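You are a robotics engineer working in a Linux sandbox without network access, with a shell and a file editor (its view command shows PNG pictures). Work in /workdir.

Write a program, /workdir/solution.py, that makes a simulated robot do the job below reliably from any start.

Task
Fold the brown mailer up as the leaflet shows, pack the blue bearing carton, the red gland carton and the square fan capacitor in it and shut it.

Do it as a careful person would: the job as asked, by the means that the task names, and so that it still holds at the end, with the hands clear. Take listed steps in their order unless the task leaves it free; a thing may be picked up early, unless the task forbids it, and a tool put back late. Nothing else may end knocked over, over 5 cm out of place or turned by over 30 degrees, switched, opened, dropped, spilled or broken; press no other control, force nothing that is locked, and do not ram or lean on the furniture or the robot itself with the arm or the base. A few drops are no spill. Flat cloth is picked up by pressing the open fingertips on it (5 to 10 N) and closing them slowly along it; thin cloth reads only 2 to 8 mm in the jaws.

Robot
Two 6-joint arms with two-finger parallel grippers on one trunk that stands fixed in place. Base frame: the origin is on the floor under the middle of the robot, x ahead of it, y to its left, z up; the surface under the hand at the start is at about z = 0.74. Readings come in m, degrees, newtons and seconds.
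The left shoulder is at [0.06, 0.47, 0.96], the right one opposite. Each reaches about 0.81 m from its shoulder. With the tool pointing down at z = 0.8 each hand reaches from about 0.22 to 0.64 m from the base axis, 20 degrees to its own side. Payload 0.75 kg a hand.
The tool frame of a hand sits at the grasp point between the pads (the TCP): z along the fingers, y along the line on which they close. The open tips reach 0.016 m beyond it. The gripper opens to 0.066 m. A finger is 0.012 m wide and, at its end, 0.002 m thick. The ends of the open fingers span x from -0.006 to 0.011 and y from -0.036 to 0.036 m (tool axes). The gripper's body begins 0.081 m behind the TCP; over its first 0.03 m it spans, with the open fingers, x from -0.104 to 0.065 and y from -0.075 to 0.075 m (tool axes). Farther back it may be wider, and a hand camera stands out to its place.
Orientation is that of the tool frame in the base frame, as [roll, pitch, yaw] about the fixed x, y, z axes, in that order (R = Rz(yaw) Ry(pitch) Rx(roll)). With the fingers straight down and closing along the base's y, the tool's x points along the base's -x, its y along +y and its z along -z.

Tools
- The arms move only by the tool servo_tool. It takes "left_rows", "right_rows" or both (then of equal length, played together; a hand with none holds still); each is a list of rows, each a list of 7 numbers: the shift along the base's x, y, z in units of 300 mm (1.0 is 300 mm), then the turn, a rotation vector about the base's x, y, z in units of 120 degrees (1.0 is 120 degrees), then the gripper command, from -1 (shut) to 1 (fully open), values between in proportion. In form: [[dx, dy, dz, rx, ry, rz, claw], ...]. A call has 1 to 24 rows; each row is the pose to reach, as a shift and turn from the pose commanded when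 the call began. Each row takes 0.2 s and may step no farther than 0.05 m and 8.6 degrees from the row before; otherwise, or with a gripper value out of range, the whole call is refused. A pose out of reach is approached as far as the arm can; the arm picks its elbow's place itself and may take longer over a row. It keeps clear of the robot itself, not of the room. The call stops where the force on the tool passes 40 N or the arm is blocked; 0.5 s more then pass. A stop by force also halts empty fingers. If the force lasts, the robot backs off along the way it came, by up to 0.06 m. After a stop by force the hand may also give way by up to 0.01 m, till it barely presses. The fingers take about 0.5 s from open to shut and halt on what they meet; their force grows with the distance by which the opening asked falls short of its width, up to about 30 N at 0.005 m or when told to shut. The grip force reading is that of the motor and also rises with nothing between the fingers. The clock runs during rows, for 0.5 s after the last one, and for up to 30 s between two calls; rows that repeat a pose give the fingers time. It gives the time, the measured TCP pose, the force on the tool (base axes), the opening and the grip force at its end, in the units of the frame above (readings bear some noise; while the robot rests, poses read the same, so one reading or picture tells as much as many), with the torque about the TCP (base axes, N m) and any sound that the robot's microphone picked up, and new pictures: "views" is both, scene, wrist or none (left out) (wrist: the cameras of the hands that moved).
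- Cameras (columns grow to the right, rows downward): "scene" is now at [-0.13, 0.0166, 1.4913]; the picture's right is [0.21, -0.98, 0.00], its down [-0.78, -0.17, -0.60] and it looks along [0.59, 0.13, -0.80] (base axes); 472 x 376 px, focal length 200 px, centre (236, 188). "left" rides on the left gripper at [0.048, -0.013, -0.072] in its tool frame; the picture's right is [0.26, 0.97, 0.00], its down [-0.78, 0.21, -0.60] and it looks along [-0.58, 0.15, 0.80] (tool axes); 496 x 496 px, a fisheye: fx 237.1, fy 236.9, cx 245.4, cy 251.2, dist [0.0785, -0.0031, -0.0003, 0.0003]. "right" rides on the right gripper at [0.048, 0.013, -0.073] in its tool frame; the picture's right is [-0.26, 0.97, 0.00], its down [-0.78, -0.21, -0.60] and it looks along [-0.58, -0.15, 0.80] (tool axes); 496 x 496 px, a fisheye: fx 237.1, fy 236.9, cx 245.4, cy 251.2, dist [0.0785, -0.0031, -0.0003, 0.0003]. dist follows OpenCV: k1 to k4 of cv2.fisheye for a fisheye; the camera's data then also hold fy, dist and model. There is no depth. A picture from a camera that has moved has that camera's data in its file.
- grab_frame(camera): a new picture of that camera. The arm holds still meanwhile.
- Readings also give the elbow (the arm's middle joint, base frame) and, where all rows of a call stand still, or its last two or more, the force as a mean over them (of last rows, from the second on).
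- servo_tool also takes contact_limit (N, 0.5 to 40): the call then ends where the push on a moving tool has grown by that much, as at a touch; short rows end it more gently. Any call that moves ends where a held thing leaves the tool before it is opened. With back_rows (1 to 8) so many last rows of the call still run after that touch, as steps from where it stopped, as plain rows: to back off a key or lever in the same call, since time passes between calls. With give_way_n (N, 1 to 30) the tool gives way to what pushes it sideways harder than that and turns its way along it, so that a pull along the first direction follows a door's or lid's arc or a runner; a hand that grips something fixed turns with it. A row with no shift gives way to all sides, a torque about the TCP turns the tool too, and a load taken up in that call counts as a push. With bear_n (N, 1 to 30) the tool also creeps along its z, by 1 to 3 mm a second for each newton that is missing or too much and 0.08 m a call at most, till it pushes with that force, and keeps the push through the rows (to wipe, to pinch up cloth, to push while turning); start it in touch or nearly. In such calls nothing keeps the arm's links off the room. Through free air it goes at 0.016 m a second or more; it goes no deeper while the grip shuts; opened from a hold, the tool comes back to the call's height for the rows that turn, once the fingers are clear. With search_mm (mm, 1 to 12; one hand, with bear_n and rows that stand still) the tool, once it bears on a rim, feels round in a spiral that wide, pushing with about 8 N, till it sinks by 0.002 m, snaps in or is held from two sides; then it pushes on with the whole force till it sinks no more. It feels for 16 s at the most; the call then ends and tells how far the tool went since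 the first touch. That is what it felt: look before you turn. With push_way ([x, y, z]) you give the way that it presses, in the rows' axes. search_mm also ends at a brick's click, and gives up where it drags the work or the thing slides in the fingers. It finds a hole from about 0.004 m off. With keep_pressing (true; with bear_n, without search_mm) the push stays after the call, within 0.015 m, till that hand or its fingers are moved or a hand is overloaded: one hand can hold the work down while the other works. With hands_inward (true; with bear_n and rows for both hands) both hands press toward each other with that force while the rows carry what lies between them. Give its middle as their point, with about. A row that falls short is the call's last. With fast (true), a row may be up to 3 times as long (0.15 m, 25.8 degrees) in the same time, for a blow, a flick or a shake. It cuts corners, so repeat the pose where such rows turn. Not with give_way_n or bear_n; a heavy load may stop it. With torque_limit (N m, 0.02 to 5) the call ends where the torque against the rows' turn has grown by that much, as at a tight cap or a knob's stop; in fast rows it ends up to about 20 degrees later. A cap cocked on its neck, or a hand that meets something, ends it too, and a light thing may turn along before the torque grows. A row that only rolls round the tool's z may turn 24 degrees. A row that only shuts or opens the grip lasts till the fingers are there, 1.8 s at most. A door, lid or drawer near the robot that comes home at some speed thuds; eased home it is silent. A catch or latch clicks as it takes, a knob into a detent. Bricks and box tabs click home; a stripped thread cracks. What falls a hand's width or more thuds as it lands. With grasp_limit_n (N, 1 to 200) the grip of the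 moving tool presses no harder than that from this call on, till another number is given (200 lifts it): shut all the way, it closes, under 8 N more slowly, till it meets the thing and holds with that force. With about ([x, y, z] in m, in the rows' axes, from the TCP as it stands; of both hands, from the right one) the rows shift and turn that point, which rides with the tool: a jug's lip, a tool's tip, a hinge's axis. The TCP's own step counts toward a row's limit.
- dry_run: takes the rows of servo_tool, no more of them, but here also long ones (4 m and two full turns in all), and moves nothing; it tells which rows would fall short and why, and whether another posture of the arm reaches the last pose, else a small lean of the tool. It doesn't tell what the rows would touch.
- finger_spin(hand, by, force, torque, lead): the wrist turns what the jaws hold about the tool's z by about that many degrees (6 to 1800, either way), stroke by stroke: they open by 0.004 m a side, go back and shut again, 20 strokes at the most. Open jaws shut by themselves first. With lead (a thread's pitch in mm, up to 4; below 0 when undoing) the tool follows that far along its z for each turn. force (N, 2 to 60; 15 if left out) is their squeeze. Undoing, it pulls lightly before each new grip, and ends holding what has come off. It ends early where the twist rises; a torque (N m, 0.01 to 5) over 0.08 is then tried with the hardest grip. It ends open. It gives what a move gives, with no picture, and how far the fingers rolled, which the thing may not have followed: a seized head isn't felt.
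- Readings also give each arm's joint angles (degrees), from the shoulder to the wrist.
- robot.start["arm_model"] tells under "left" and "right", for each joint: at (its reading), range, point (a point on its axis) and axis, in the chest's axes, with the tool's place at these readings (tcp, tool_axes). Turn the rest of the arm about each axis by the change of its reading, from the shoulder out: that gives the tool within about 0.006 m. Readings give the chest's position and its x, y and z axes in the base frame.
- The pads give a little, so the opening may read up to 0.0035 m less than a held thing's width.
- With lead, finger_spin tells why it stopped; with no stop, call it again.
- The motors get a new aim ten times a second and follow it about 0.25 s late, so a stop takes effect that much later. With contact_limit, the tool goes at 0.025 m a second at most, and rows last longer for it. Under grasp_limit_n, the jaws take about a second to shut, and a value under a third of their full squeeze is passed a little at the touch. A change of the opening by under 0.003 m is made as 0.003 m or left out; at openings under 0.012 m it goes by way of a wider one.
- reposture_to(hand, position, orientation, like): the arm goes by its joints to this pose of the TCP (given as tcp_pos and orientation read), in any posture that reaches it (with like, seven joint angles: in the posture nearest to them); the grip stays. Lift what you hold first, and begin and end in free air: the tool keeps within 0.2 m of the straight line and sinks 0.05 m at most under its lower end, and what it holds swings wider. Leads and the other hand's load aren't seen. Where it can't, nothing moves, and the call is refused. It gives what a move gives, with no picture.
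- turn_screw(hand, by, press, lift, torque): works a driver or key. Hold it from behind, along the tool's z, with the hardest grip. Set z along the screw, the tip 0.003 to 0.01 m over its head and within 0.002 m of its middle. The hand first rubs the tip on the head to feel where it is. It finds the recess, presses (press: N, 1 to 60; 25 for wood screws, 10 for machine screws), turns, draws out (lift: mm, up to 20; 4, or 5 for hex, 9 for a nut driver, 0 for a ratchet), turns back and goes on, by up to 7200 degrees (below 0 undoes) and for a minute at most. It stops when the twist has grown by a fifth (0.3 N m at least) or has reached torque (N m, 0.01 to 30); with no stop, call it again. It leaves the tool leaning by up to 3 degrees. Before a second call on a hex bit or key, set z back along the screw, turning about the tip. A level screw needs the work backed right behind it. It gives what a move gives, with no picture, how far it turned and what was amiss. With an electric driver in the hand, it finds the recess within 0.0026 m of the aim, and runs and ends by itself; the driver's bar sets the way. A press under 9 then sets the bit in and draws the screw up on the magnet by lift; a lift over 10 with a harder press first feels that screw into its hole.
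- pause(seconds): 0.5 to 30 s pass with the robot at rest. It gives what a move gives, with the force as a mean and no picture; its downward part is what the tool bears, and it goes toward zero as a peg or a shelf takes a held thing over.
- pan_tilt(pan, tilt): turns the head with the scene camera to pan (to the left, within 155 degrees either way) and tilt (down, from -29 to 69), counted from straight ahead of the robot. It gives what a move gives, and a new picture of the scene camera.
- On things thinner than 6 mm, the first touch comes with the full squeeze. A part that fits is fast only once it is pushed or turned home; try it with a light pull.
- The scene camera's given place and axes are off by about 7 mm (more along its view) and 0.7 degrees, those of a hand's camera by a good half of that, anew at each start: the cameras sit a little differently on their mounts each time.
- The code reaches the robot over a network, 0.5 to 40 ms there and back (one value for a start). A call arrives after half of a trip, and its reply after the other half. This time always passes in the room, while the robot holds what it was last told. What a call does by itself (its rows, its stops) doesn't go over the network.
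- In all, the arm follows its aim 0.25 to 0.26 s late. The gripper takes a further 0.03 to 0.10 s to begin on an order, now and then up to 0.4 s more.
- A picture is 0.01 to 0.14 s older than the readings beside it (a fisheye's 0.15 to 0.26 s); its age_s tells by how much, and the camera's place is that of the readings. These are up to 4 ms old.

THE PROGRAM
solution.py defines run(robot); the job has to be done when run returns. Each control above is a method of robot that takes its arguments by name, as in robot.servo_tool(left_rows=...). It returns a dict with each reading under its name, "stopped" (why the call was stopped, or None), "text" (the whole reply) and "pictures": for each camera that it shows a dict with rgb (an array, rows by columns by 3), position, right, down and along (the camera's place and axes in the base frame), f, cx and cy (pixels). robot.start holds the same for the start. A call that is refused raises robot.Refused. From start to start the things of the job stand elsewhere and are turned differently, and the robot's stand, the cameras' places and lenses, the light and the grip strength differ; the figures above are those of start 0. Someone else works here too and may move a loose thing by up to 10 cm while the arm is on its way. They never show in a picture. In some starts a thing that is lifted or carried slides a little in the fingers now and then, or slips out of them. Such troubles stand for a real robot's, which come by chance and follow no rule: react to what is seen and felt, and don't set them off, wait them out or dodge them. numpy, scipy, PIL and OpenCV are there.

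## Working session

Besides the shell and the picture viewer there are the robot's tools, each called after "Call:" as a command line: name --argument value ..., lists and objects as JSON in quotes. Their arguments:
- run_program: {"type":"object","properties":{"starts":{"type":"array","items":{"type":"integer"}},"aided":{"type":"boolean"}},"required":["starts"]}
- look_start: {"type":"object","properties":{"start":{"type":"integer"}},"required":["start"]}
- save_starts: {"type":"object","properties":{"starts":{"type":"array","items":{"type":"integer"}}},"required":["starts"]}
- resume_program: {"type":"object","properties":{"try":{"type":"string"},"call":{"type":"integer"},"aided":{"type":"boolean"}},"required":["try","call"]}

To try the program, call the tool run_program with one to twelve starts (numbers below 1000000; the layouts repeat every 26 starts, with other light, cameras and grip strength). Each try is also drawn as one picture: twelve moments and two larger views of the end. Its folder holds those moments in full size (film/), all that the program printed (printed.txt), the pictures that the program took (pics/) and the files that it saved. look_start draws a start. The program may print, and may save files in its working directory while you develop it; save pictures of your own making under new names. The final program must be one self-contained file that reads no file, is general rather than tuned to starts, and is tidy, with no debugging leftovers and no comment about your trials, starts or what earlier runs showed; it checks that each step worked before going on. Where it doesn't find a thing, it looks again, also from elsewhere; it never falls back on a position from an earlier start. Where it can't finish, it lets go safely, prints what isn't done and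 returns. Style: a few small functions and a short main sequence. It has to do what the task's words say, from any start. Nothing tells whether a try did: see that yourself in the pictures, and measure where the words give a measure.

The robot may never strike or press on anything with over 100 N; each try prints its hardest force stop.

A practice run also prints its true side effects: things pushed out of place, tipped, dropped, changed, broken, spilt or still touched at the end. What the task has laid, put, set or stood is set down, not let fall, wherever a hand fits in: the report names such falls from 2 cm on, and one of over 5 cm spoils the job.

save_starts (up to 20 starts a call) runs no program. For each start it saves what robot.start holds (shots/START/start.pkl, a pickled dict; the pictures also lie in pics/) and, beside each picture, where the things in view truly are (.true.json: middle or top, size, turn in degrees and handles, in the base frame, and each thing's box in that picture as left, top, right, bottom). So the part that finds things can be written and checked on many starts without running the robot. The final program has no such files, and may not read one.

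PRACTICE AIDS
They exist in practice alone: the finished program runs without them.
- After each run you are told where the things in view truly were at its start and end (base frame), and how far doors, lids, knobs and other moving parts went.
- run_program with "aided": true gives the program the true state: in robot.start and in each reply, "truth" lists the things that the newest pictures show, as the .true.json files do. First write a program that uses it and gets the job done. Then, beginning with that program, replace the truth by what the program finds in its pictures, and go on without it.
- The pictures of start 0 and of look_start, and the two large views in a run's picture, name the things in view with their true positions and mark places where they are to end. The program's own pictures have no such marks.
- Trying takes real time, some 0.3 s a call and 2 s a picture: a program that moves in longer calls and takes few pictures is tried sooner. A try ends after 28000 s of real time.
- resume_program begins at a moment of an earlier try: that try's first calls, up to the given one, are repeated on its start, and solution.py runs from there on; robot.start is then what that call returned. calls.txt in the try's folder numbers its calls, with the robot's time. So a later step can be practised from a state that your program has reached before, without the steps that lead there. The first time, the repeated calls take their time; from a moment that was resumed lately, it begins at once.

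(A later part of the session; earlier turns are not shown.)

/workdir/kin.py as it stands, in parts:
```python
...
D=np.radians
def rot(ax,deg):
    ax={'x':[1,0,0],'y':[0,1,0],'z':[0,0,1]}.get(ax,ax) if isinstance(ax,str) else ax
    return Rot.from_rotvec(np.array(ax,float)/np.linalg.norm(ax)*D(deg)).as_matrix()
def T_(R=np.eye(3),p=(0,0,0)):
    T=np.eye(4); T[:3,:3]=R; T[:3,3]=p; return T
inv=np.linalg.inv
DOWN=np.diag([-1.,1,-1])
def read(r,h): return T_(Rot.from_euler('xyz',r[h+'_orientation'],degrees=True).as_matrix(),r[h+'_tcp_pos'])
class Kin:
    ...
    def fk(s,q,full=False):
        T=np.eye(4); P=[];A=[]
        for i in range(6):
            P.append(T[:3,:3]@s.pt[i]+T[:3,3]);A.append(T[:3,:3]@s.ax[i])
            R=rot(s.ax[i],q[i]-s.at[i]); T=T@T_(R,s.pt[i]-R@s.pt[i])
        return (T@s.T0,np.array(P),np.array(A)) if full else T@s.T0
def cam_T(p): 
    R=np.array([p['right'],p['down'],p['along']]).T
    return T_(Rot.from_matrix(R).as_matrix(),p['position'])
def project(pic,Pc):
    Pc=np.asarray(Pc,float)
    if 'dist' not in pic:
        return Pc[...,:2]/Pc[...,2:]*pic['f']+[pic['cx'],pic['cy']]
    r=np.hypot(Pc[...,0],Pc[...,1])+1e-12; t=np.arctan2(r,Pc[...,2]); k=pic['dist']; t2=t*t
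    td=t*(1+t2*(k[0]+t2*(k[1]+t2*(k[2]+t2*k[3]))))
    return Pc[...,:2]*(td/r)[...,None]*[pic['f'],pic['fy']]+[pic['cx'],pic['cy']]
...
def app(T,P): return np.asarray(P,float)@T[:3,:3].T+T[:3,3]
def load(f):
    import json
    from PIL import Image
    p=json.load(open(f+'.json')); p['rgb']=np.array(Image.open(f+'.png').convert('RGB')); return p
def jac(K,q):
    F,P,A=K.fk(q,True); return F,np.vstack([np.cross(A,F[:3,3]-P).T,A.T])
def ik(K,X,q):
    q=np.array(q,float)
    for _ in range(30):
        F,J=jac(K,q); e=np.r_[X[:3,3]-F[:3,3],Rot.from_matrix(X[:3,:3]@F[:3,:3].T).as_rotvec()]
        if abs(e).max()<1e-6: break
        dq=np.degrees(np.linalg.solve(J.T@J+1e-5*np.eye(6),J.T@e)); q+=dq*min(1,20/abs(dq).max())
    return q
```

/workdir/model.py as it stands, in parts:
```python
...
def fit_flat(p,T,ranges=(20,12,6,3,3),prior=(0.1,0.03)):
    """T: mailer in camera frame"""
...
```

```bash
cd /workdir; cat > solution.py <<'E'
import sys; sys.path.insert(0,'/workdir')
import numpy as np, pickle, os, time
from kin import *
H=('left','right')
class A:
    def __init__(s,robot):
        s.robot=robot; s.r=robot.start; s.log=[]; s.g={h:1 for h in H}
        s.cmd={h:read(s.r,h) for h in H}
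    def go(s,tag,views='none',g=None,step=0.03,hold=2,**tg):
        dw={}; n=1
        for h,X in tg.items():
            T=s.cmd[h]; d=X[:3,3]-T[:3,3]; w=Rot.from_matrix(X[:3,:3]@T[:3,:3].T).as_rotvec(degrees=True)
            n=max(n,int(max(np.linalg.norm(d)/step,np.linalg.norm(w)/7))+1); dw[h]=(d,w)
            if g is not None: s.g[h]=g
        done=0
        while done<n:
            m=min(21,n-done); k={}
            for h,(d,w) in dw.items():
                rows=[[*(d*i/n/0.3),*(w*i/n/120),s.g[h]] for i in range(1,m+1)]
                k[h+'_rows']=rows+[rows[-1]]*hold
            done+=m
            s.r=s.robot.servo_tool(views=views if done==n else 'none',**k)
        s.cmd.update(tg)
        s.log.append((tag,dict(s.cmd),s.r))
        x=[l for l in s.r['text'].split('\n') if 'reach' in l or 'stop' in l]
        if x: print(tag,x)
def P(h,p,yaw,pit):
    s=1 if h=='left' else -1
    return T_(rot('z',yaw*s)@rot('y',pit)@DOWN,[p[0],p[1]*s-0.017,p[2]])
def run(robot):
    a=A(robot); rng=np.random.default_rng(0)
    for p,yaw,pit in (([0.40,0.14,0.92],-30,15),([0.33,0.14,0.86],-60,0),([0.45,0.16,0.86],-100,0),([0.36,0.14,0.84],-60,-25),([0.42,0.14,0.84],-10,15)):
        a.go('cal',views='both',**{h:P(h,p,yaw,pit) for h in H})
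    for g in (1,.5,0,-.5,-1):
        a.go('grip',views='wrist',g=g,hold=4,**{h:P(h,[0.42,0.3,0.84],-40,-10) for h in H})
    a.go('grip',g=-.6,**{h:P(h,[0.36,0.12,0.82],-70,-20) for h in H})
    for i in range(70):
        tg={}
        for h in H:
            c=a.cmd[h]; home=P(h,[0.36,0.12,0.82],-70,-20); sc=[.001,.003,.008,.02][rng.integers(4)]
            d=rng.normal(size=3)*sc+(home[:3,3]-c[:3,3])*sc*25; w=(rng.normal(size=3)*sc*3+Rot.from_matrix(home[:3,:3]@c[:3,:3].T).as_rotvec()*sc*25)
            X=T_(Rot.from_rotvec(w).as_matrix()@c[:3,:3],c[:3,3]+d); X[2,3]=max(X[2,3],0.79); tg[h]=X
        a.go('lag',step=0.008,hold=0,**tg)
        if i%7==0: a.go('lag',hold=6,**tg)
    a.go('x',g=1,left=T_(rot('z',-60)@DOWN,[0.36,0.1,0.92]),right=T_(rot('z',70)@rot('y',-40)@DOWN,[0.36,-0.10,0.92]))
    a.go('x',left=T_(rot('z',-60)@DOWN,[0.36,0.05,0.92]),right=T_(rot('z',80)@rot('y',-50)@DOWN,[0.36,-0.085,0.95]))
    for yaw in (-180,-150,-120,-90,-60,-30,0,30,60,90):
        a.go('x',left=T_(rot('z',yaw)@DOWN,[0.36,0.05,0.92]))
        r=robot.grab_frame(camera='right'); a.log.append(('shape',dict(a.cmd),{**a.r,**r}))
    a.go('x',g=-1,left=T_(rot('z',90)@DOWN,[0.36,0.05,0.92]))
    a.go('x',right=T_(rot('z',80)@rot('y',-50)@DOWN,[0.36,-0.03,0.895]))
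    for yaw in (90,60,30,0,-45,-90,-135):
        a.go('x',left=T_(rot('z',yaw)@DOWN,[0.36,0.05,0.92]))
        r=robot.grab_frame(camera='right'); a.log.append(('shape2',dict(a.cmd),{**a.r,**r}))
    print(r.keys())
    pickle.dump((robot.start,a.log),open('log.pkl','wb'))
E
```

```text
(no output)
```

Call:
run_program --starts '[12]'

```text
start 12: the program ran to its end; ended at 170 s after 129 calls; force stops 0; side effects: none; picture: runs/005_start12/film.png
truly, at the start (base frame, m): brown mailer middle [0.346, -0.017, 0.741], turned -84.0 degrees; blue bearing carton middle [0.673, 0.179, 0.748], turned -92.0 degrees; brown mailer inside top [0.35, -0.017, 0.743], turned -84.0 degrees; red gland carton middle [0.477, 0.211, 0.749], turned 100.0 degrees; square fan capacitor middle [0.595, -0.32, 0.748], turned 16.0 degrees; brown mailer right outer wall middle [0.358, -0.146, 0.741], turned to -0.0 degrees (shut 90.0, open 0.0); brown mailer right front ear middle [0.271, -0.145, 0.741], turned to -0.0 degrees (shut 90.0, open 0.0); brown mailer right wall top middle [0.362, -0.181, 0.741], turned to 0.0 degrees (shut 90.0, open 0.0); brown mailer right inner wall middle [0.365, -0.215, 0.741], turned to 0.0 degrees (shut 90.0, open 0.0); brown mailer right back ear middle [0.443, -0.128, 0.741], turned to 0.0 degrees (shut 90.0, open 0.0); brown mailer front wall middle [0.258, -0.026, 0.741], turned to -0.0 degrees (shut 90.0, open 0.0); brown mailer back wall middle [0.433, -0.009, 0.741], turned to -0.0 degrees (shut 90.0, open 0.0); brown mailer left outer wall middle [0.333, 0.112, 0.741], turned to -0.0 degrees (shut 90.0, open 0.0); brown mailer left wall top middle [0.33, 0.147, 0.741], turned to 0.0 degrees (shut 90.0, open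 0.0); brown mailer left inner wall middle [0.326, 0.181, 0.741], turned to 0.0 degrees (shut 90.0, open 0.0); brown mailer right lid wing middle [0.53, -0.11, 0.741], turned to 0.0 degrees (shut 90.0, open 0.0)
truly, at the end (base frame, m): brown mailer middle [0.346, -0.017, 0.741], turned -84.0 degrees; blue bearing carton middle [0.673, 0.179, 0.748], turned -92.0 degrees; brown mailer inside top [0.35, -0.017, 0.743], turned -84.0 degrees; red gland carton middle [0.477, 0.211, 0.749], turned 100.0 degrees; square fan capacitor middle [0.595, -0.32, 0.748], turned 16.0 degrees; brown mailer back wall middle [0.433, -0.009, 0.741], turned to -0.0 degrees (shut 90.0, open 0.0); brown mailer front wall middle [0.258, -0.026, 0.741], turned to -0.0 degrees (shut 90.0, open 0.0); brown mailer left outer wall middle [0.333, 0.112, 0.741], turned to -0.0 degrees (shut 90.0, open 0.0); brown mailer left back ear middle [0.42, 0.111, 0.741], turned to 0.0 degrees (shut 90.0, open 0.0); brown mailer right outer wall middle [0.358, -0.146, 0.741], turned to -0.0 degrees (shut 90.0, open 0.0); brown mailer left wall top middle [0.33, 0.147, 0.741], turned to 0.0 degrees (shut 90.0, open 0.0); brown mailer right back ear middle [0.443, -0.128, 0.741], turned to 0.0 degrees (shut 90.0, open 0.0); brown mailer left front ear middle [0.248, 0.094, 0.741], turned to -0.0 degrees (shut 90.0, open 0.0); brown mailer right front ear middle [0.271, -0.145, 0.741], turned to -0.0 degrees (shut 90.0, open 0.0); brown mailer right wall top middle [0.362, -0.181, 0.741], turned to 0.0 degrees (shut 90.0, open 0.0); brown mailer left inner wall middle [0.326, 0.181, 0.741], turned to 0.0 degrees (shut 90.0, open 0.0)
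truly, parts that move: brown mailer right outer wall turns from 90 (shut) to 0 (open) degrees: -0 at the start, -0 to -0 on the way, -0 at the end; brown mailer right front ear turns from 90 (shut) to 0 (open) degrees: -0 at the start, -0 to -0 on the way, -0 at the end; brown mailer right wall top turns from 90 (shut) to 0 (open) degrees: 0 at the start, 0 to 0 on the way, 0 at the end; brown mailer right inner wall turns from 90 (shut) to 0 (open) degrees: 0 at the start, 0 to 0 on the way, 0 at the end; brown mailer right back ear turns from 90 (shut) to 0 (open) degrees: 0 at the start, 0 to 0 on the way, 0 at the end; brown mailer front wall turns from 90 (shut) to 0 (open) degrees: -0 at the start, -0 to -0 on the way, -0 at the end; brown mailer back wall turns from 90 (shut) to 0 (open) degrees: -0 at the start, -0 to -0 on the way, -0 at the end; brown mailer left outer wall turns from 90 (shut) to 0 (open) degrees: -0 at the start, -0 to -0 on the way, -0 at the end
dict_keys(['stopped', 'text', 'taken', 'pictures'])
```

```bash
cd /workdir; cat > err4.py <<'E'
from kin import *
import pickle
import sys
np.set_printoptions(suppress=True,precision=2,linewidth=200)
st,log=pickle.load(open('runs/005_start12/log.pkl','rb'))
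from PIL import Image, ImageDraw
W=Image.new('RGB',(1500,1000),'white'); d=ImageDraw.Draw(W)
for hi,h in enumerate(('left','right')):
    K=Kin(st['arm_model'][h]); Q=[];C=[];Tq=[]
    for tag,c,r in log:
        if tag!='lag': continue
        q=np.array(r[h+'_joint angles'])[[0,1,3,4,5,6]]; q=ik(K,read(r,h),q); qc=ik(K,c[h],q)
        Q.append(q);C.append(qc)
    Q=np.array(Q);C=np.array(C)
    print(h,'lag mean',(C-Q).mean(0),'std',(C-Q).std(0))
    for j in range(6):
        x0,y0=j*250+125,hi*500+125
        d.line([x0-120,y0,x0+120,y0],fill='gray'); d.line([x0,y0-120,x0,y0+120],fill='gray'); d.line([x0-120,y0+250,x0+120,y0+250],fill='gray')
        for i in range(1,len(Q)):
            x=np.clip((C[i,j]-Q[i-1,j])*30,-120,120); y=np.clip((C[i,j]-Q[i,j])*60,-120,120)
            d.ellipse([x0+x-2,y0-y-2,x0+x+2,y0-y+2],fill='red' if np.allclose(C[i],C[i-1],atol=1e-3) else 'blue')
            d.line([x0-120+(i-1)*3,y0+250-(C-Q)[i-1,j]*60,x0-120+i*3,y0+250-(C-Q)[i,j]*60],fill='black')
W.save('v/a.png')
E
python3 err4.py
```

```text
left lag mean [ 0.57 -0.18 -0.45 -2.31 -0.99  2.51] std [0.19 0.93 0.44 0.64 0.42 0.73]
right lag mean [ 0.66 -0.09  0.13 -2.07 -1.74  2.26] std [0.19 0.84 0.45 0.69 0.44 0.79]
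```

View /workdir/v/a.png

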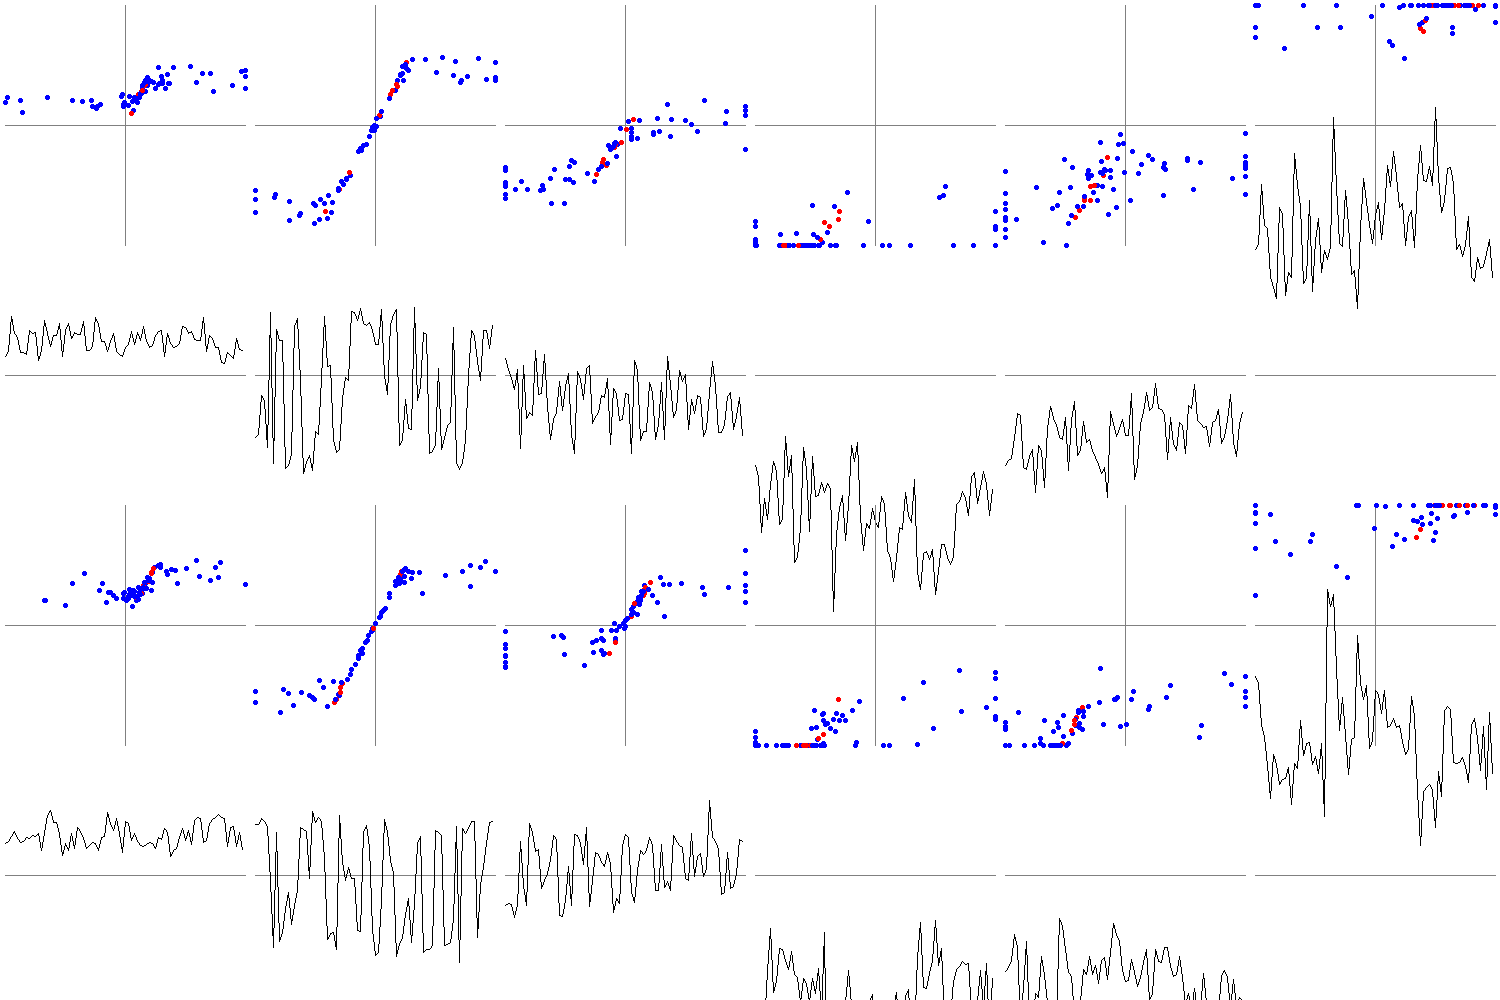

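```bash
cd /workdir; cat > err5.py <<'E'
from kin import *
import pickle
from scipy.optimize import least_squares
np.set_printoptions(suppress=True,precision=2,linewidth=200)
for i in range(0,26,2):
    s=pickle.load(open(f'shots/{i}/start.pkl','rb')); print(i,s['left_tcp_pos'],s['left_orientation'],s['right_tcp_pos'],s['right_orientation'])
st,log=pickle.load(open('runs/005_start12/log.pkl','rb'))
for hi,h in enumerate(('left','right')):
    K=Kin(st['arm_model'][h]); Q=[];C=[];tags=[];J=[];W=[]
    for tag,c,r in log:
        if 'shape' in tag: continue
        q=np.array(r[h+'_joint angles'])[[0,1,3,4,5,6]]; q=ik(K,read(r,h),q); qc=ik(K,c[h],q)
        Q.append(q);C.append(qc);tags.append(tag);J.append((np.linalg.inv(jac(K,qc)[1]),c[h][:3,:3])); W.append(np.r_[r[h+'_contact_force'],r[h+'_moment']])
    Q=np.array(Q);C=np.array(C)
    for i in list(range(14))+list(range(88,100)): print(tags[i],np.round(Q[i]).astype(int),np.round(Q[i]-Q[i-1]).astype(int),C[i]-Q[i])
    def res(x):
        out=[]
        for i in range(1,len(Q)):
            c=C[i]+np.degrees(J[i][0]@np.r_[x[:3]/1000,J[i][1]@D(x[3:6])])+x[12:]
            out.append(np.clip(Q[i-1],c-x[6:12],c+x[6:12])-Q[i])
        return np.r_[np.ravel(out),x[12:]*.3]
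    r=least_squares(res,np.r_[np.zeros(6),np.ones(6)*.5,np.zeros(6)],loss='soft_l1',f_scale=.1); print(r.x.reshape(3,6),r.fun[:-6].reshape(-1,6).std(0))
    break
E
python3 err5.py
```

```text
0 [0.3867, 0.3585, 0.9788] [179.7, -0.5, 179.9] [0.2893, -0.0234, 1.0607] [-179.3, -0.3, -180.0]
2 [0.4198, 0.2625, 0.9963] [179.7, -0.6, -180.0] [0.2861, -0.0483, 1.058] [-179.3, -0.3, -179.9]
4 [0.3311, 0.1275, 1.0501] [179.3, -0.5, 180.0] [0.376, -0.184, 0.998] [-179.5, -0.3, -180.0]
6 [0.3792, 0.1766, 0.9925] [179.4, -0.6, 179.9] [0.3853, -0.1624, 0.9671] [-179.4, -0.5, -179.9]
8 [0.3079, 0.1757, 1.0715] [179.5, -0.4, 180.0] [0.3226, -0.1471, 1.0649] [-179.6, -0.3, -179.9]
10 [0.4003, 0.2403, 0.9907] [179.5, -0.5, -180.0] [0.3342, -0.116, 0.9916] [-179.5, -0.6, -179.9]
12 [0.329, 0.1321, 1.0434] [179.4, -0.4, 180.0] [0.3341, -0.1162, 0.9828] [-179.4, -0.4, -179.9]
14 [0.3283, 0.4742, 1.0104] [-180.0, -0.3, -179.9] [0.2854, 0.0484, 0.9441] [-179.2, -0.3, -179.9]
16 [0.3896, 0.4306, 1.0181] [179.9, -0.6, 179.9] [0.287, 0.0336, 0.9439] [-179.1, -0.4, -180.0]
18 [0.3537, 0.2735, 1.0163] [179.6, -0.4, -180.0] [0.3479, -0.0653, 0.9832] [-179.4, -0.4, -179.9]
20 [0.3205, 0.4211, 1.0097] [180.0, -0.4, 179.9] [0.3534, -0.0174, 0.9897] [-179.3, -0.5, -179.8]
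22 [0.3884, 0.2471, 1.0156] [179.5, -0.6, 179.9] [0.3489, -0.0592, 0.9776] [-179.4, -0.4, -179.9]
24 [0.3499, 0.055, 1.0366] [179.5, -0.4, 179.9] [0.4107, -0.2642, 1.0096] [-179.7, -0.6, -179.9]
cal [44 39 59  4 97 14] [-10   3  -5   3  14  95] [ 0.21  0.92 -1.11 -0.48  0.31 -0.03]
cal [51 26 95  1 61 -9] [  8 -13  36  -3 -35 -23] [ 0.66 -1.17  0.12 -1.27 -1.03  0.86]
cal [ 40  37  73   1  72 -60] [-12  11 -22   0  10 -52] [ 0.18  0.    0.63 -1.13 -2.1   0.45]
cal [ 46  20 113  16  25 -27] [  6 -17  40  15 -46  33] [ 0.66 -1.11  0.27 -1.96 -1.5   2.46]
cal [41 45 64  8 84 29] [ -5  24 -49  -8  59  56] [-0.09  1.79 -2.69 -0.27  1.15  0.35]
grip [ 26  18 113   5  41 -18] [-15 -27  49  -3 -43 -47] [ 0.46 -0.95  0.36 -1.34 -1.35  1.48]
grip [ 26  18 113   5  42 -18] [0 0 0 0 0 0] [ 0.48 -0.92  0.34 -1.36 -1.36  1.61]
grip [ 26  17 113   5  42 -18] [0 0 0 0 0 0] [ 0.49 -0.86  0.28 -1.37 -1.37  1.63]
grip [ 26  17 113   5  41 -18] [0 0 0 0 0 0] [ 0.51 -0.78  0.18 -1.42 -1.24  1.69]
grip [ 26  17 113   5  41 -18] [0 0 0 0 0 0] [ 0.5  -0.75  0.16 -1.42 -1.27  1.68]
grip [ 47  25 106  17  33 -36] [ 21   7  -7  11  -9 -18] [ 0.56  1.13 -0.78 -2.04 -1.51  2.01]
lag [ 46  25 109  19  30 -35] [-1  0  3  3 -2  1] [ 0.31 -1.05  0.28 -1.5  -1.51  2.1 ]
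lag [ 46  25 109  19  30 -35] [0 0 0 0 0 0] [ 0.41 -0.99  0.09 -1.69 -1.42  2.18]
lag [ 47  24 109  20  29 -34] [ 1  0  0  0 -1  2] [ 0.98 -0.34 -0.06 -2.62 -1.39  3.17]
lag [ 48  31  98  18  31 -38] [1 0 0 0 0 1] [ 0.62  0.74 -0.69 -1.82 -1.37  2.02]
lag [ 48  31  98  19  32 -38] [0 0 0 0 0 0] [ 0.43  0.43 -0.37 -2.34 -0.81  2.26]
lag [ 46  33  94  16  40 -42] [-2  2 -3 -3  8 -4] [ 0.4   0.83 -1.01 -1.92 -0.63  1.62]
x [ 50  28  81   1  74 -10] [  4  -5 -14 -14  34  31] [ 0.84 -1.37 -1.47 -1.23  0.29  1.18]
x [54 34 66  1 80 -6] [  4   6 -14   0   6   4] [ 0.56  0.86 -1.38 -1.1   0.31  0.85]
x [  54   36   63    0   83 -125] [   0    2   -3   -1    3 -119] [ 0.17 -1.1   2.11  0.04 -3.31 -0.21]
x [ 54  36  63   0  83 -96] [ 0  0  0  1  0 29] [ 0.15 -1.16  2.15 -0.51 -2.95  0.44]
x [ 54  36  64   1  82 -67] [ 0  0  1  1 -1 29] [ 0.44 -1.12  1.39 -1.13 -2.08  1.02]
x [ 54  36  65   1  81 -36] [ 0  0  1  0 -1 30] [ 0.43 -1.05  0.34 -1.08 -1.06  0.7 ]
x [54 36 65  1 80 -6] [ 0  0  0  0 -1 30] [ 0.42 -1.   -0.13 -0.86 -0.37  0.46]
x [54 36 66  1 80 24] [ 0  0  1  0 -1 30] [ 0.43 -0.99 -0.69 -0.67  0.44  0.46]
x [54 36 66  0 79 54] [ 0  0  0 -1  0 30] [ 0.16 -0.89 -1.07 -0.09  0.54  0.28]
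[[-0.26  2.31 10.37  0.95 -0.72 -0.17]
 [ 0.19  1.11  0.44  0.19  0.24  0.22]
 [ 0.18  1.77 -0.02 -0.14 -0.11  0.  ]] [0.2  0.1  0.21 0.29 0.25 0.38]
```

```bash
cd /workdir; python3 - <<'E'
import pickle, numpy as np
from PIL import Image
st,log=pickle.load(open('runs/005_start12/log.pkl','rb'))
ims=[r['pictures']['right']['rgb'][::-1,::-1] for t,c,r in log if t=='shape2'][:6]+[r['pictures']['right']['rgb'][::-1,::-1] for t,c,r in log if t=='shape'][::4]
ims=[(255*(i/255.)**.6).astype(np.uint8) for i in ims]
Image.fromarray(np.vstack([np.hstack(ims[i:i+3]) for i in (0,3,6)])).save('v/a.png')
print([r['taken'] for t,c,r in log if t=='shape2'])
E
```

```text
['', '', '', '', '', '', '']
```

View /workdir/v/a.png

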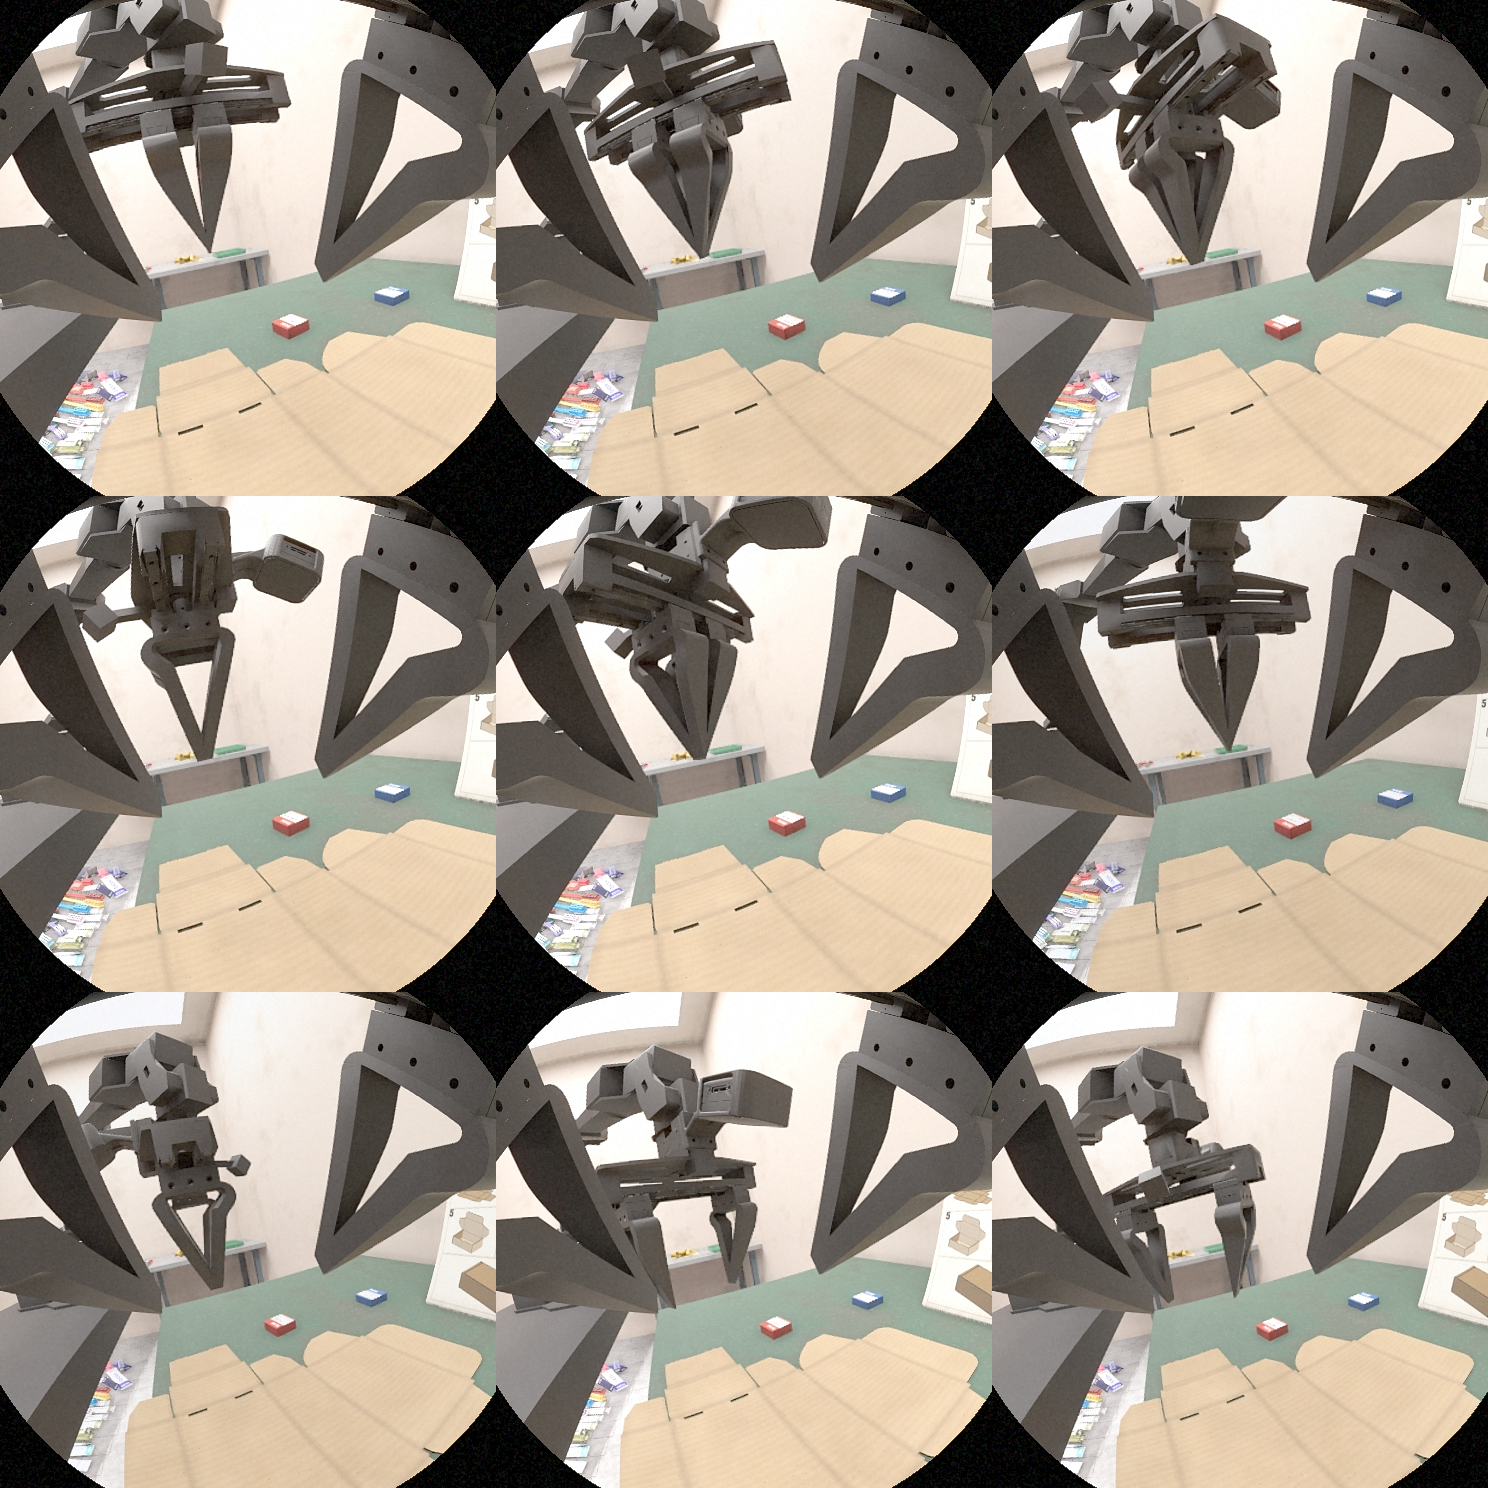

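```bash
cd /workdir; cat > cal1.py <<'E'
from model import *
import pickle
from PIL import Image
np.set_printoptions(suppress=True,precision=2,linewidth=200)
st,log=pickle.load(open('runs/005_start12/log.pkl','rb'))
M=T_(rot('z',5.6),[0.3457,-0.0172,0.740])
def X6(x): return T_(Rot.from_rotvec(D(x[:3])).as_matrix(),x[3:]/1000)
def coarse(p,T):
    best=None
    for yaw in (-6,-3,0,3,6):
      for a in (-2.5,2.5):
        for b in (-2.5,2.5):
          C=cam_T(p); G=T_(rot('z',yaw)@rot('x',a)@rot('y',b),[0,0,0]); Cg=C.copy(); Cg[:3,:3]=G[:3,:3]@C[:3,:3]
          r=fit_flat(p,inv(Cg)@M,ranges=(12,6,3))
          if best is None or r[1]/(r[2]+.3)>best[1]/(best[2]+.3): best=r
    return fit_flat(p,best[0],(3,2))
import os
if not os.path.exists('c1.pkl'):
  data={'left':[],'right':[]}
  for i,(tag,c,r) in enumerate(log):
    for h,p in r['pictures'].items():
        if h=='scene' or not (tag=='cal' or (tag=='shape' and log[i-2][0]=='x' ) or i==len(log)-1): continue
        T,n,e=coarse(p,None); print(tag,h,n,e)
        q=np.array(r[h+'_joint angles'])[[0,1,3,4,5,6]]; X=read(r,h)
        data[h].append((q,X,inv(X)@cam_T(p),T))
  pickle.dump(data,open('c1.pkl','wb'))
data=pickle.load(open('c1.pkl','rb'))
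Ks={h:Kin(st['arm_model'][h]) for h in data}
def tq_(K,q):
    F,P,A=K.fk(q,True)
    com=[(P[1]+P[2])/2,(P[2]+P[4])/2,(P[4]*.6+F[:3,3]*.4)]; m=[.8,.7,.9]
    return np.array([sum(A[j]@np.cross(c-P[j],[0,0,-9.8*mm]) for k,(c,mm) in enumerate(zip(com,m)) if k>=[0,0,1,1,2,2][j]) for j in range(6)])
def true(h,x,q,X): K=Ks[h]; return K.fk(q+x[:6]+tq_(K,q)*x[12:18])@inv(K.fk(q))@X
def res(x,mode,show=False):
  out=[];pr=[]
  for k,h in enumerate(data):
    y=x[18*k:18*k+18]; E0=data[h][0][2].copy(); E0[:3,3]=np.mean([d[2][:3,3] for d in data[h]],0)
    for q,X,E,T in data[h]:
        Xt=true(h,y,q,X)
        Mm=Xt@(E if mode else E0)@X6(y[6:12])@T; Ed=inv(M@X6(np.r_[0,0,x[36:39],0]))@Mm
        pt=app(inv(Mm),Xt[:3,3])
        out.append(np.r_[(app(Ed,pt)-pt)*1000,Rot.from_matrix(Ed[:3,:3]).as_rotvec(degrees=True)*3])
        if show and mode: print(h,E[:3,3]*1000,Rot.from_matrix(E[:3,:3]).as_rotvec(degrees=True),q)
    pr+=[y[:6]/4*.5,y[6:9]/.4*.5,y[9:12]/3*.5,y[12:]/.1*.5]
  if show: print(np.array(out),np.std(out))
  return np.r_[np.ravel(out),np.concatenate(pr),x[36:]]
if __name__=='__main__':
  for mode in (0,1):
    r=least_squares(res,np.zeros(39),args=(mode,)); print(r.x[:36].reshape(6,6),r.x[36:]); res(r.x,mode,True)
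  np.save('c1.npy',r.x)
E
time python3 cal1.py
```

```text
cal right 243 0.15730913281561276
cal left 236 0.13261695325747846
cal right 236 0.12489874191824023
cal left 220 0.12596423012004954
cal right 280 0.13614087802737496
cal left 300 0.17341115728000528
cal right 207 0.12019994200379107
cal left 198 0.11261710326711802
cal right 177 0.1840533947921501
cal left 188 0.1857822060266761
shape right 206 0.11849398108176563
shape2 right 185 0.10931505522238096
[[ 0.91 -1.04  0.91 -1.14 -2.79 -2.52]
 [-0.26 -0.16 -0.   -4.83 -1.06  7.64]
 [-0.    0.04  0.04  0.   -0.01  0.  ]
 [ 0.04 -0.99  0.22 -0.01 -0.38 -2.18]
 [-0.21 -0.42 -0.31 -2.04  0.69  6.61]
 [ 0.    0.07  0.02  0.01 -0.01 -0.  ]] [-0.45  1.02 -0.28]
[[ 0.18 -0.26 -0.05  0.13  0.11  0.03]
 [ 0.08  1.19 -0.11 -0.4   0.   -0.08]
 [ 0.14 -0.38  0.13  0.25  0.22 -0.33]
 [ 0.2  -0.01  0.11  0.12  0.19  0.22]
 [-0.03 -0.79  0.05  0.42 -0.14  0.05]
 [-0.05 -0.09 -0.29  0.02 -0.19  0.42]
 [-0.48 -0.97 -0.22 -0.14 -0.17 -0.04]
 [-0.07  0.    0.57 -0.27  0.26  0.17]
 [-0.11  0.2   0.58  0.1   0.02 -0.5 ]
 [ 0.53  0.65 -0.09 -0.06 -0.19  0.27]
 [ 0.89  0.53 -0.25  0.26  0.33  0.48]
 [-0.25 -0.35 -0.03 -0.29  0.33 -0.18]] 0.3440289505085606
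[[ 0.98 -1.04  0.9  -1.14 -2.9  -2.49]
 [-0.26 -0.13  0.02 -4.18 -0.88  7.01]
 [ 0.    0.05  0.04  0.   -0.01  0.  ]
 [-0.04 -1.33  0.66 -0.1  -0.44 -2.23]
 [-0.21 -0.35 -0.24 -1.46  1.45  7.87]
 [-0.    0.09  0.    0.01 -0.01 -0.  ]] [-0.46  1.1  -0.09]
left [ 48.88 -11.87 -73.14] [-31.17 -23.92  72.48] [43.9 39.  58.6  4.1 96.8 14. ]
left [ 48.68 -12.   -72.95] [-31.06 -23.89  72.43] [51.5 25.8 94.9  1.3 61.5 -8.8]
left [ 49.33 -12.49 -73.42] [-31.14 -23.97  72.42] [ 39.8  36.9  72.9   1.1  71.7 -60.5]
left [ 48.59 -12.03 -73.34] [-31.08 -23.91  72.44] [ 46.1  20.3 113.   15.9  25.3 -27.4]
left [ 48.34 -11.77 -73.36] [-31.16 -23.95  72.47] [41.  44.5 64.1  8.  84.1 28.9]
right [ 47.14  14.39 -73.28] [-25.71 -33.24 100.87] [41.2 34.  67.6  3.7 93.2 11.3]
right [ 46.77  13.11 -72.69] [-25.81 -33.36 100.82] [ 48.7  21.7 101.4   1.2  59.  -11.6]
right [ 46.86  12.12 -72.88] [-25.77 -33.37 100.82] [ 36.6  33.2  79.5   1.2  69.  -63.5]
right [ 46.26  13.5  -72.17] [-25.69 -33.41 100.87] [ 42.1  16.7 118.4  21.3  24.4 -36. ]
right [ 47.66  14.65 -73.24] [-25.71 -33.3  100.85] [38.  40.5 71.6  7.5 81.1 25.8]
right [ 46.86  12.38 -71.61] [-25.78 -33.28 100.84] [ 40.2  11.3 113.2  65.5  33.6 -89.7]
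right [ 47.07  12.69 -71.3 ] [-25.77 -33.43 100.82] [ 46.3  21.7 107.4  77.2  27.4 -99.2]
[[ 0.02 -0.22 -0.14  0.17 -0.01 -0.06]
 [ 0.09  1.08 -0.33 -0.31  0.15 -0.03]
 [ 0.2  -0.32  0.29  0.19  0.22 -0.3 ]
 [ 0.19  0.04  0.3   0.16  0.3   0.24]
 [ 0.04 -0.78  0.02  0.39 -0.23 -0.02]
 [-0.05  0.1  -0.27 -0.03 -0.02  0.31]
 [-0.33 -1.36 -0.39  0.05 -0.26  0.07]
 [-0.19  0.05  0.59 -0.23  0.52  0.21]
 [-0.26  0.44  0.79  0.03 -0.12 -0.62]
 [ 0.52  0.66  0.12 -0.23 -0.22  0.21]
 [ 0.99  0.55 -0.3   0.13  0.38  0.63]
 [-0.12 -0.3  -0.18 -0.31  0.22 -0.29]] 0.38126808819150193
real	0m20.385s
user	0m20.143s
sys	0m0.133s
```

```bash
cd /workdir; python3 - <<'E'
import pickle, numpy as np, cv2
from PIL import Image
from kin import *
st,log=pickle.load(open('runs/005_start12/log.pkl','rb'))
rows=[]
for h in ('left','right'):
  ims=[]
  for t,c,r in log:
    if t=='grip' and r['pictures']:
        p=r['pictures'][h]; print(h,r[h+'_width'])
        im=p['rgb'][150:290,110:390]; im=(255*(im/255.)**.6).astype(np.uint8)
        im=cv2.resize(im,None,fx=2.8,fy=2.8,interpolation=cv2.INTER_CUBIC)
        E=inv(read(r,h))@cam_T(p); w=r[h+'_width']/2
        for s in (1,-1):
            for x in (0,.005):
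                a=(project(p,app(inv(E),[x,s*w,.016]))-[110,150]+.5)*2.8
                cv2.circle(im,(int(a[0]),int(a[1])),2,(255,0,0),-1)
        ims.append(im)
  rows.append(np.vstack([ims[0],ims[2],ims[4]]))
Image.fromarray(np.hstack(rows)).save('v/a.png')
E
```

```text
left 0.0661
left 0.05
left 0.0329
left 0.0161
left 0.0
right 0.0661
right 0.05
right 0.0329
right 0.0171
right 0.0
```

View /workdir/v/a.png

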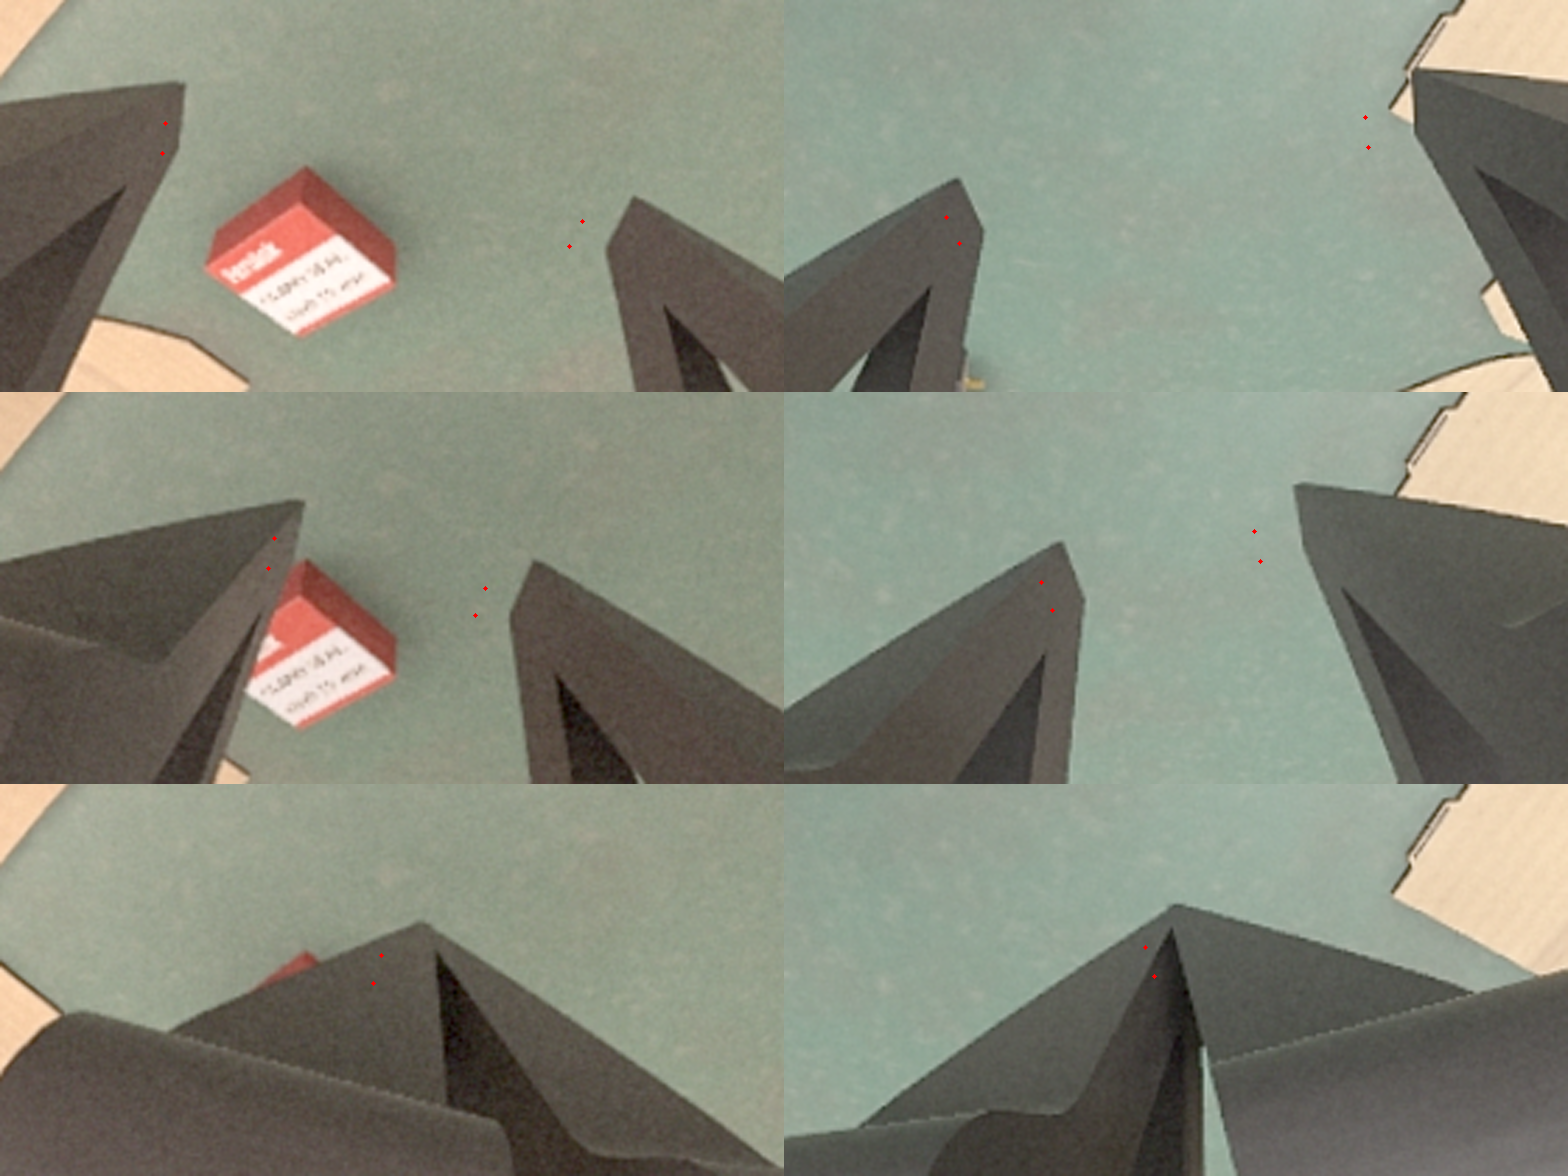

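```bash
cd /workdir; python3 - <<'E'
import pickle, numpy as np, cv2
from PIL import Image
from kin import *
np.set_printoptions(suppress=True,precision=1,linewidth=200)
out=[]
for h in ('left','right'):
    acc=[]
    for i in range(26):
        s=pickle.load(open(f'shots/{i}/start.pkl','rb')); p=s['pictures'][h]
        acc.append(p['rgb'].max(2)<62)
        E=inv(read(s,h))@cam_T(p)
        if i<8: print(i,h,E[:3,3]*1000,Rot.from_matrix(E[:3,:3]).as_rotvec(degrees=True),p['f'],p['fy'],p['cx'],p['cy'],p['dist'],p['rgb'].shape,s['pictures']['scene']['rgb'].shape,s['pictures']['scene']['f'])
    out.append(np.mean(acc,0))
Image.fromarray((np.hstack(out)*255).astype(np.uint8)).resize((1488,744)).save('v/a.png')
E
```

```text
0 left [ 48.9 -12.8 -73.1] [-31.1 -24.   72.3] 237.1 236.9 245.4 251.2 [ 0.1 -0.  -0.   0. ] (496, 496, 3) (376, 472, 3) 199.5
1 left [ 47.3 -13.  -73.1] [-31.1 -23.9  72.5] 237.1 236.9 245.4 251.2 [ 0.1 -0.  -0.   0. ] (496, 496, 3) (376, 472, 3) 199.1
2 left [ 47.6 -12.9 -73.1] [-31.2 -24.   72.3] 237.1 236.9 245.4 251.2 [ 0.1 -0.  -0.   0. ] (496, 496, 3) (376, 472, 3) 205.4
3 left [ 47.6 -12.4 -73.3] [-31.1 -24.1  72.4] 237.1 236.9 245.4 251.2 [ 0.1 -0.  -0.   0. ] (496, 496, 3) (376, 472, 3) 214.1
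4 left [ 48.9 -13.3 -72.9] [-31.1 -24.   72.4] 237.1 236.9 245.4 251.2 [ 0.1 -0.  -0.   0. ] (496, 496, 3) (376, 472, 3) 240.6
5 left [ 47.5 -12.1 -73.6] [-31.1 -24.   72.4] 237.1 236.9 245.4 251.2 [ 0.1 -0.  -0.   0. ] (496, 496, 3) (376, 472, 3) 205.1
6 left [ 48.6 -12.  -72.9] [-31.1 -24.   72.5] 237.1 236.9 245.4 251.2 [ 0.1 -0.  -0.   0. ] (496, 496, 3) (376, 472, 3) 192.9
7 left [ 48.2 -11.9 -73. ] [-31.2 -24.   72.5] 237.1 236.9 245.4 251.2 [ 0.1 -0.  -0.   0. ] (496, 496, 3) (376, 472, 3) 232.6
0 right [ 49.9  12.6 -73. ] [-25.7 -33.3 100.7] 237.1 236.9 245.4 251.2 [ 0.1 -0.  -0.   0. ] (496, 496, 3) (376, 472, 3) 199.5
1 right [ 46.4  12.8 -72.8] [-25.6 -33.3 100.9] 237.1 236.9 245.4 251.2 [ 0.1 -0.  -0.   0. ] (496, 496, 3) (376, 472, 3) 199.1
2 right [ 47.   13.1 -72.8] [-25.7 -33.4 100.8] 237.1 236.9 245.4 251.2 [ 0.1 -0.  -0.   0. ] (496, 496, 3) (376, 472, 3) 205.4
3 right [ 47.2  13.7 -72.7] [-25.7 -33.4 100.7] 237.1 236.9 245.4 251.2 [ 0.1 -0.  -0.   0. ] (496, 496, 3) (376, 472, 3) 214.1
4 right [ 48.7  11.8 -72.9] [-25.7 -33.3 100.7] 237.1 236.9 245.4 251.2 [ 0.1 -0.  -0.   0. ] (496, 496, 3) (376, 472, 3) 240.6
5 right [ 47.4  13.6 -73.1] [-25.7 -33.4 100.8] 237.1 236.9 245.4 251.2 [ 0.1 -0.  -0.   0. ] (496, 496, 3) (376, 472, 3) 205.1
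6 right [ 49.4  13.7 -72.7] [-25.5 -33.3 100.9] 237.1 236.9 245.4 251.2 [ 0.1 -0.  -0.   0. ] (496, 496, 3) (376, 472, 3) 192.9
7 right [ 48.4  14.1 -72.6] [-25.7 -33.4 100.8] 237.1 236.9 245.4 251.2 [ 0.1 -0.  -0.   0. ] (496, 496, 3) (376, 472, 3) 232.6
```

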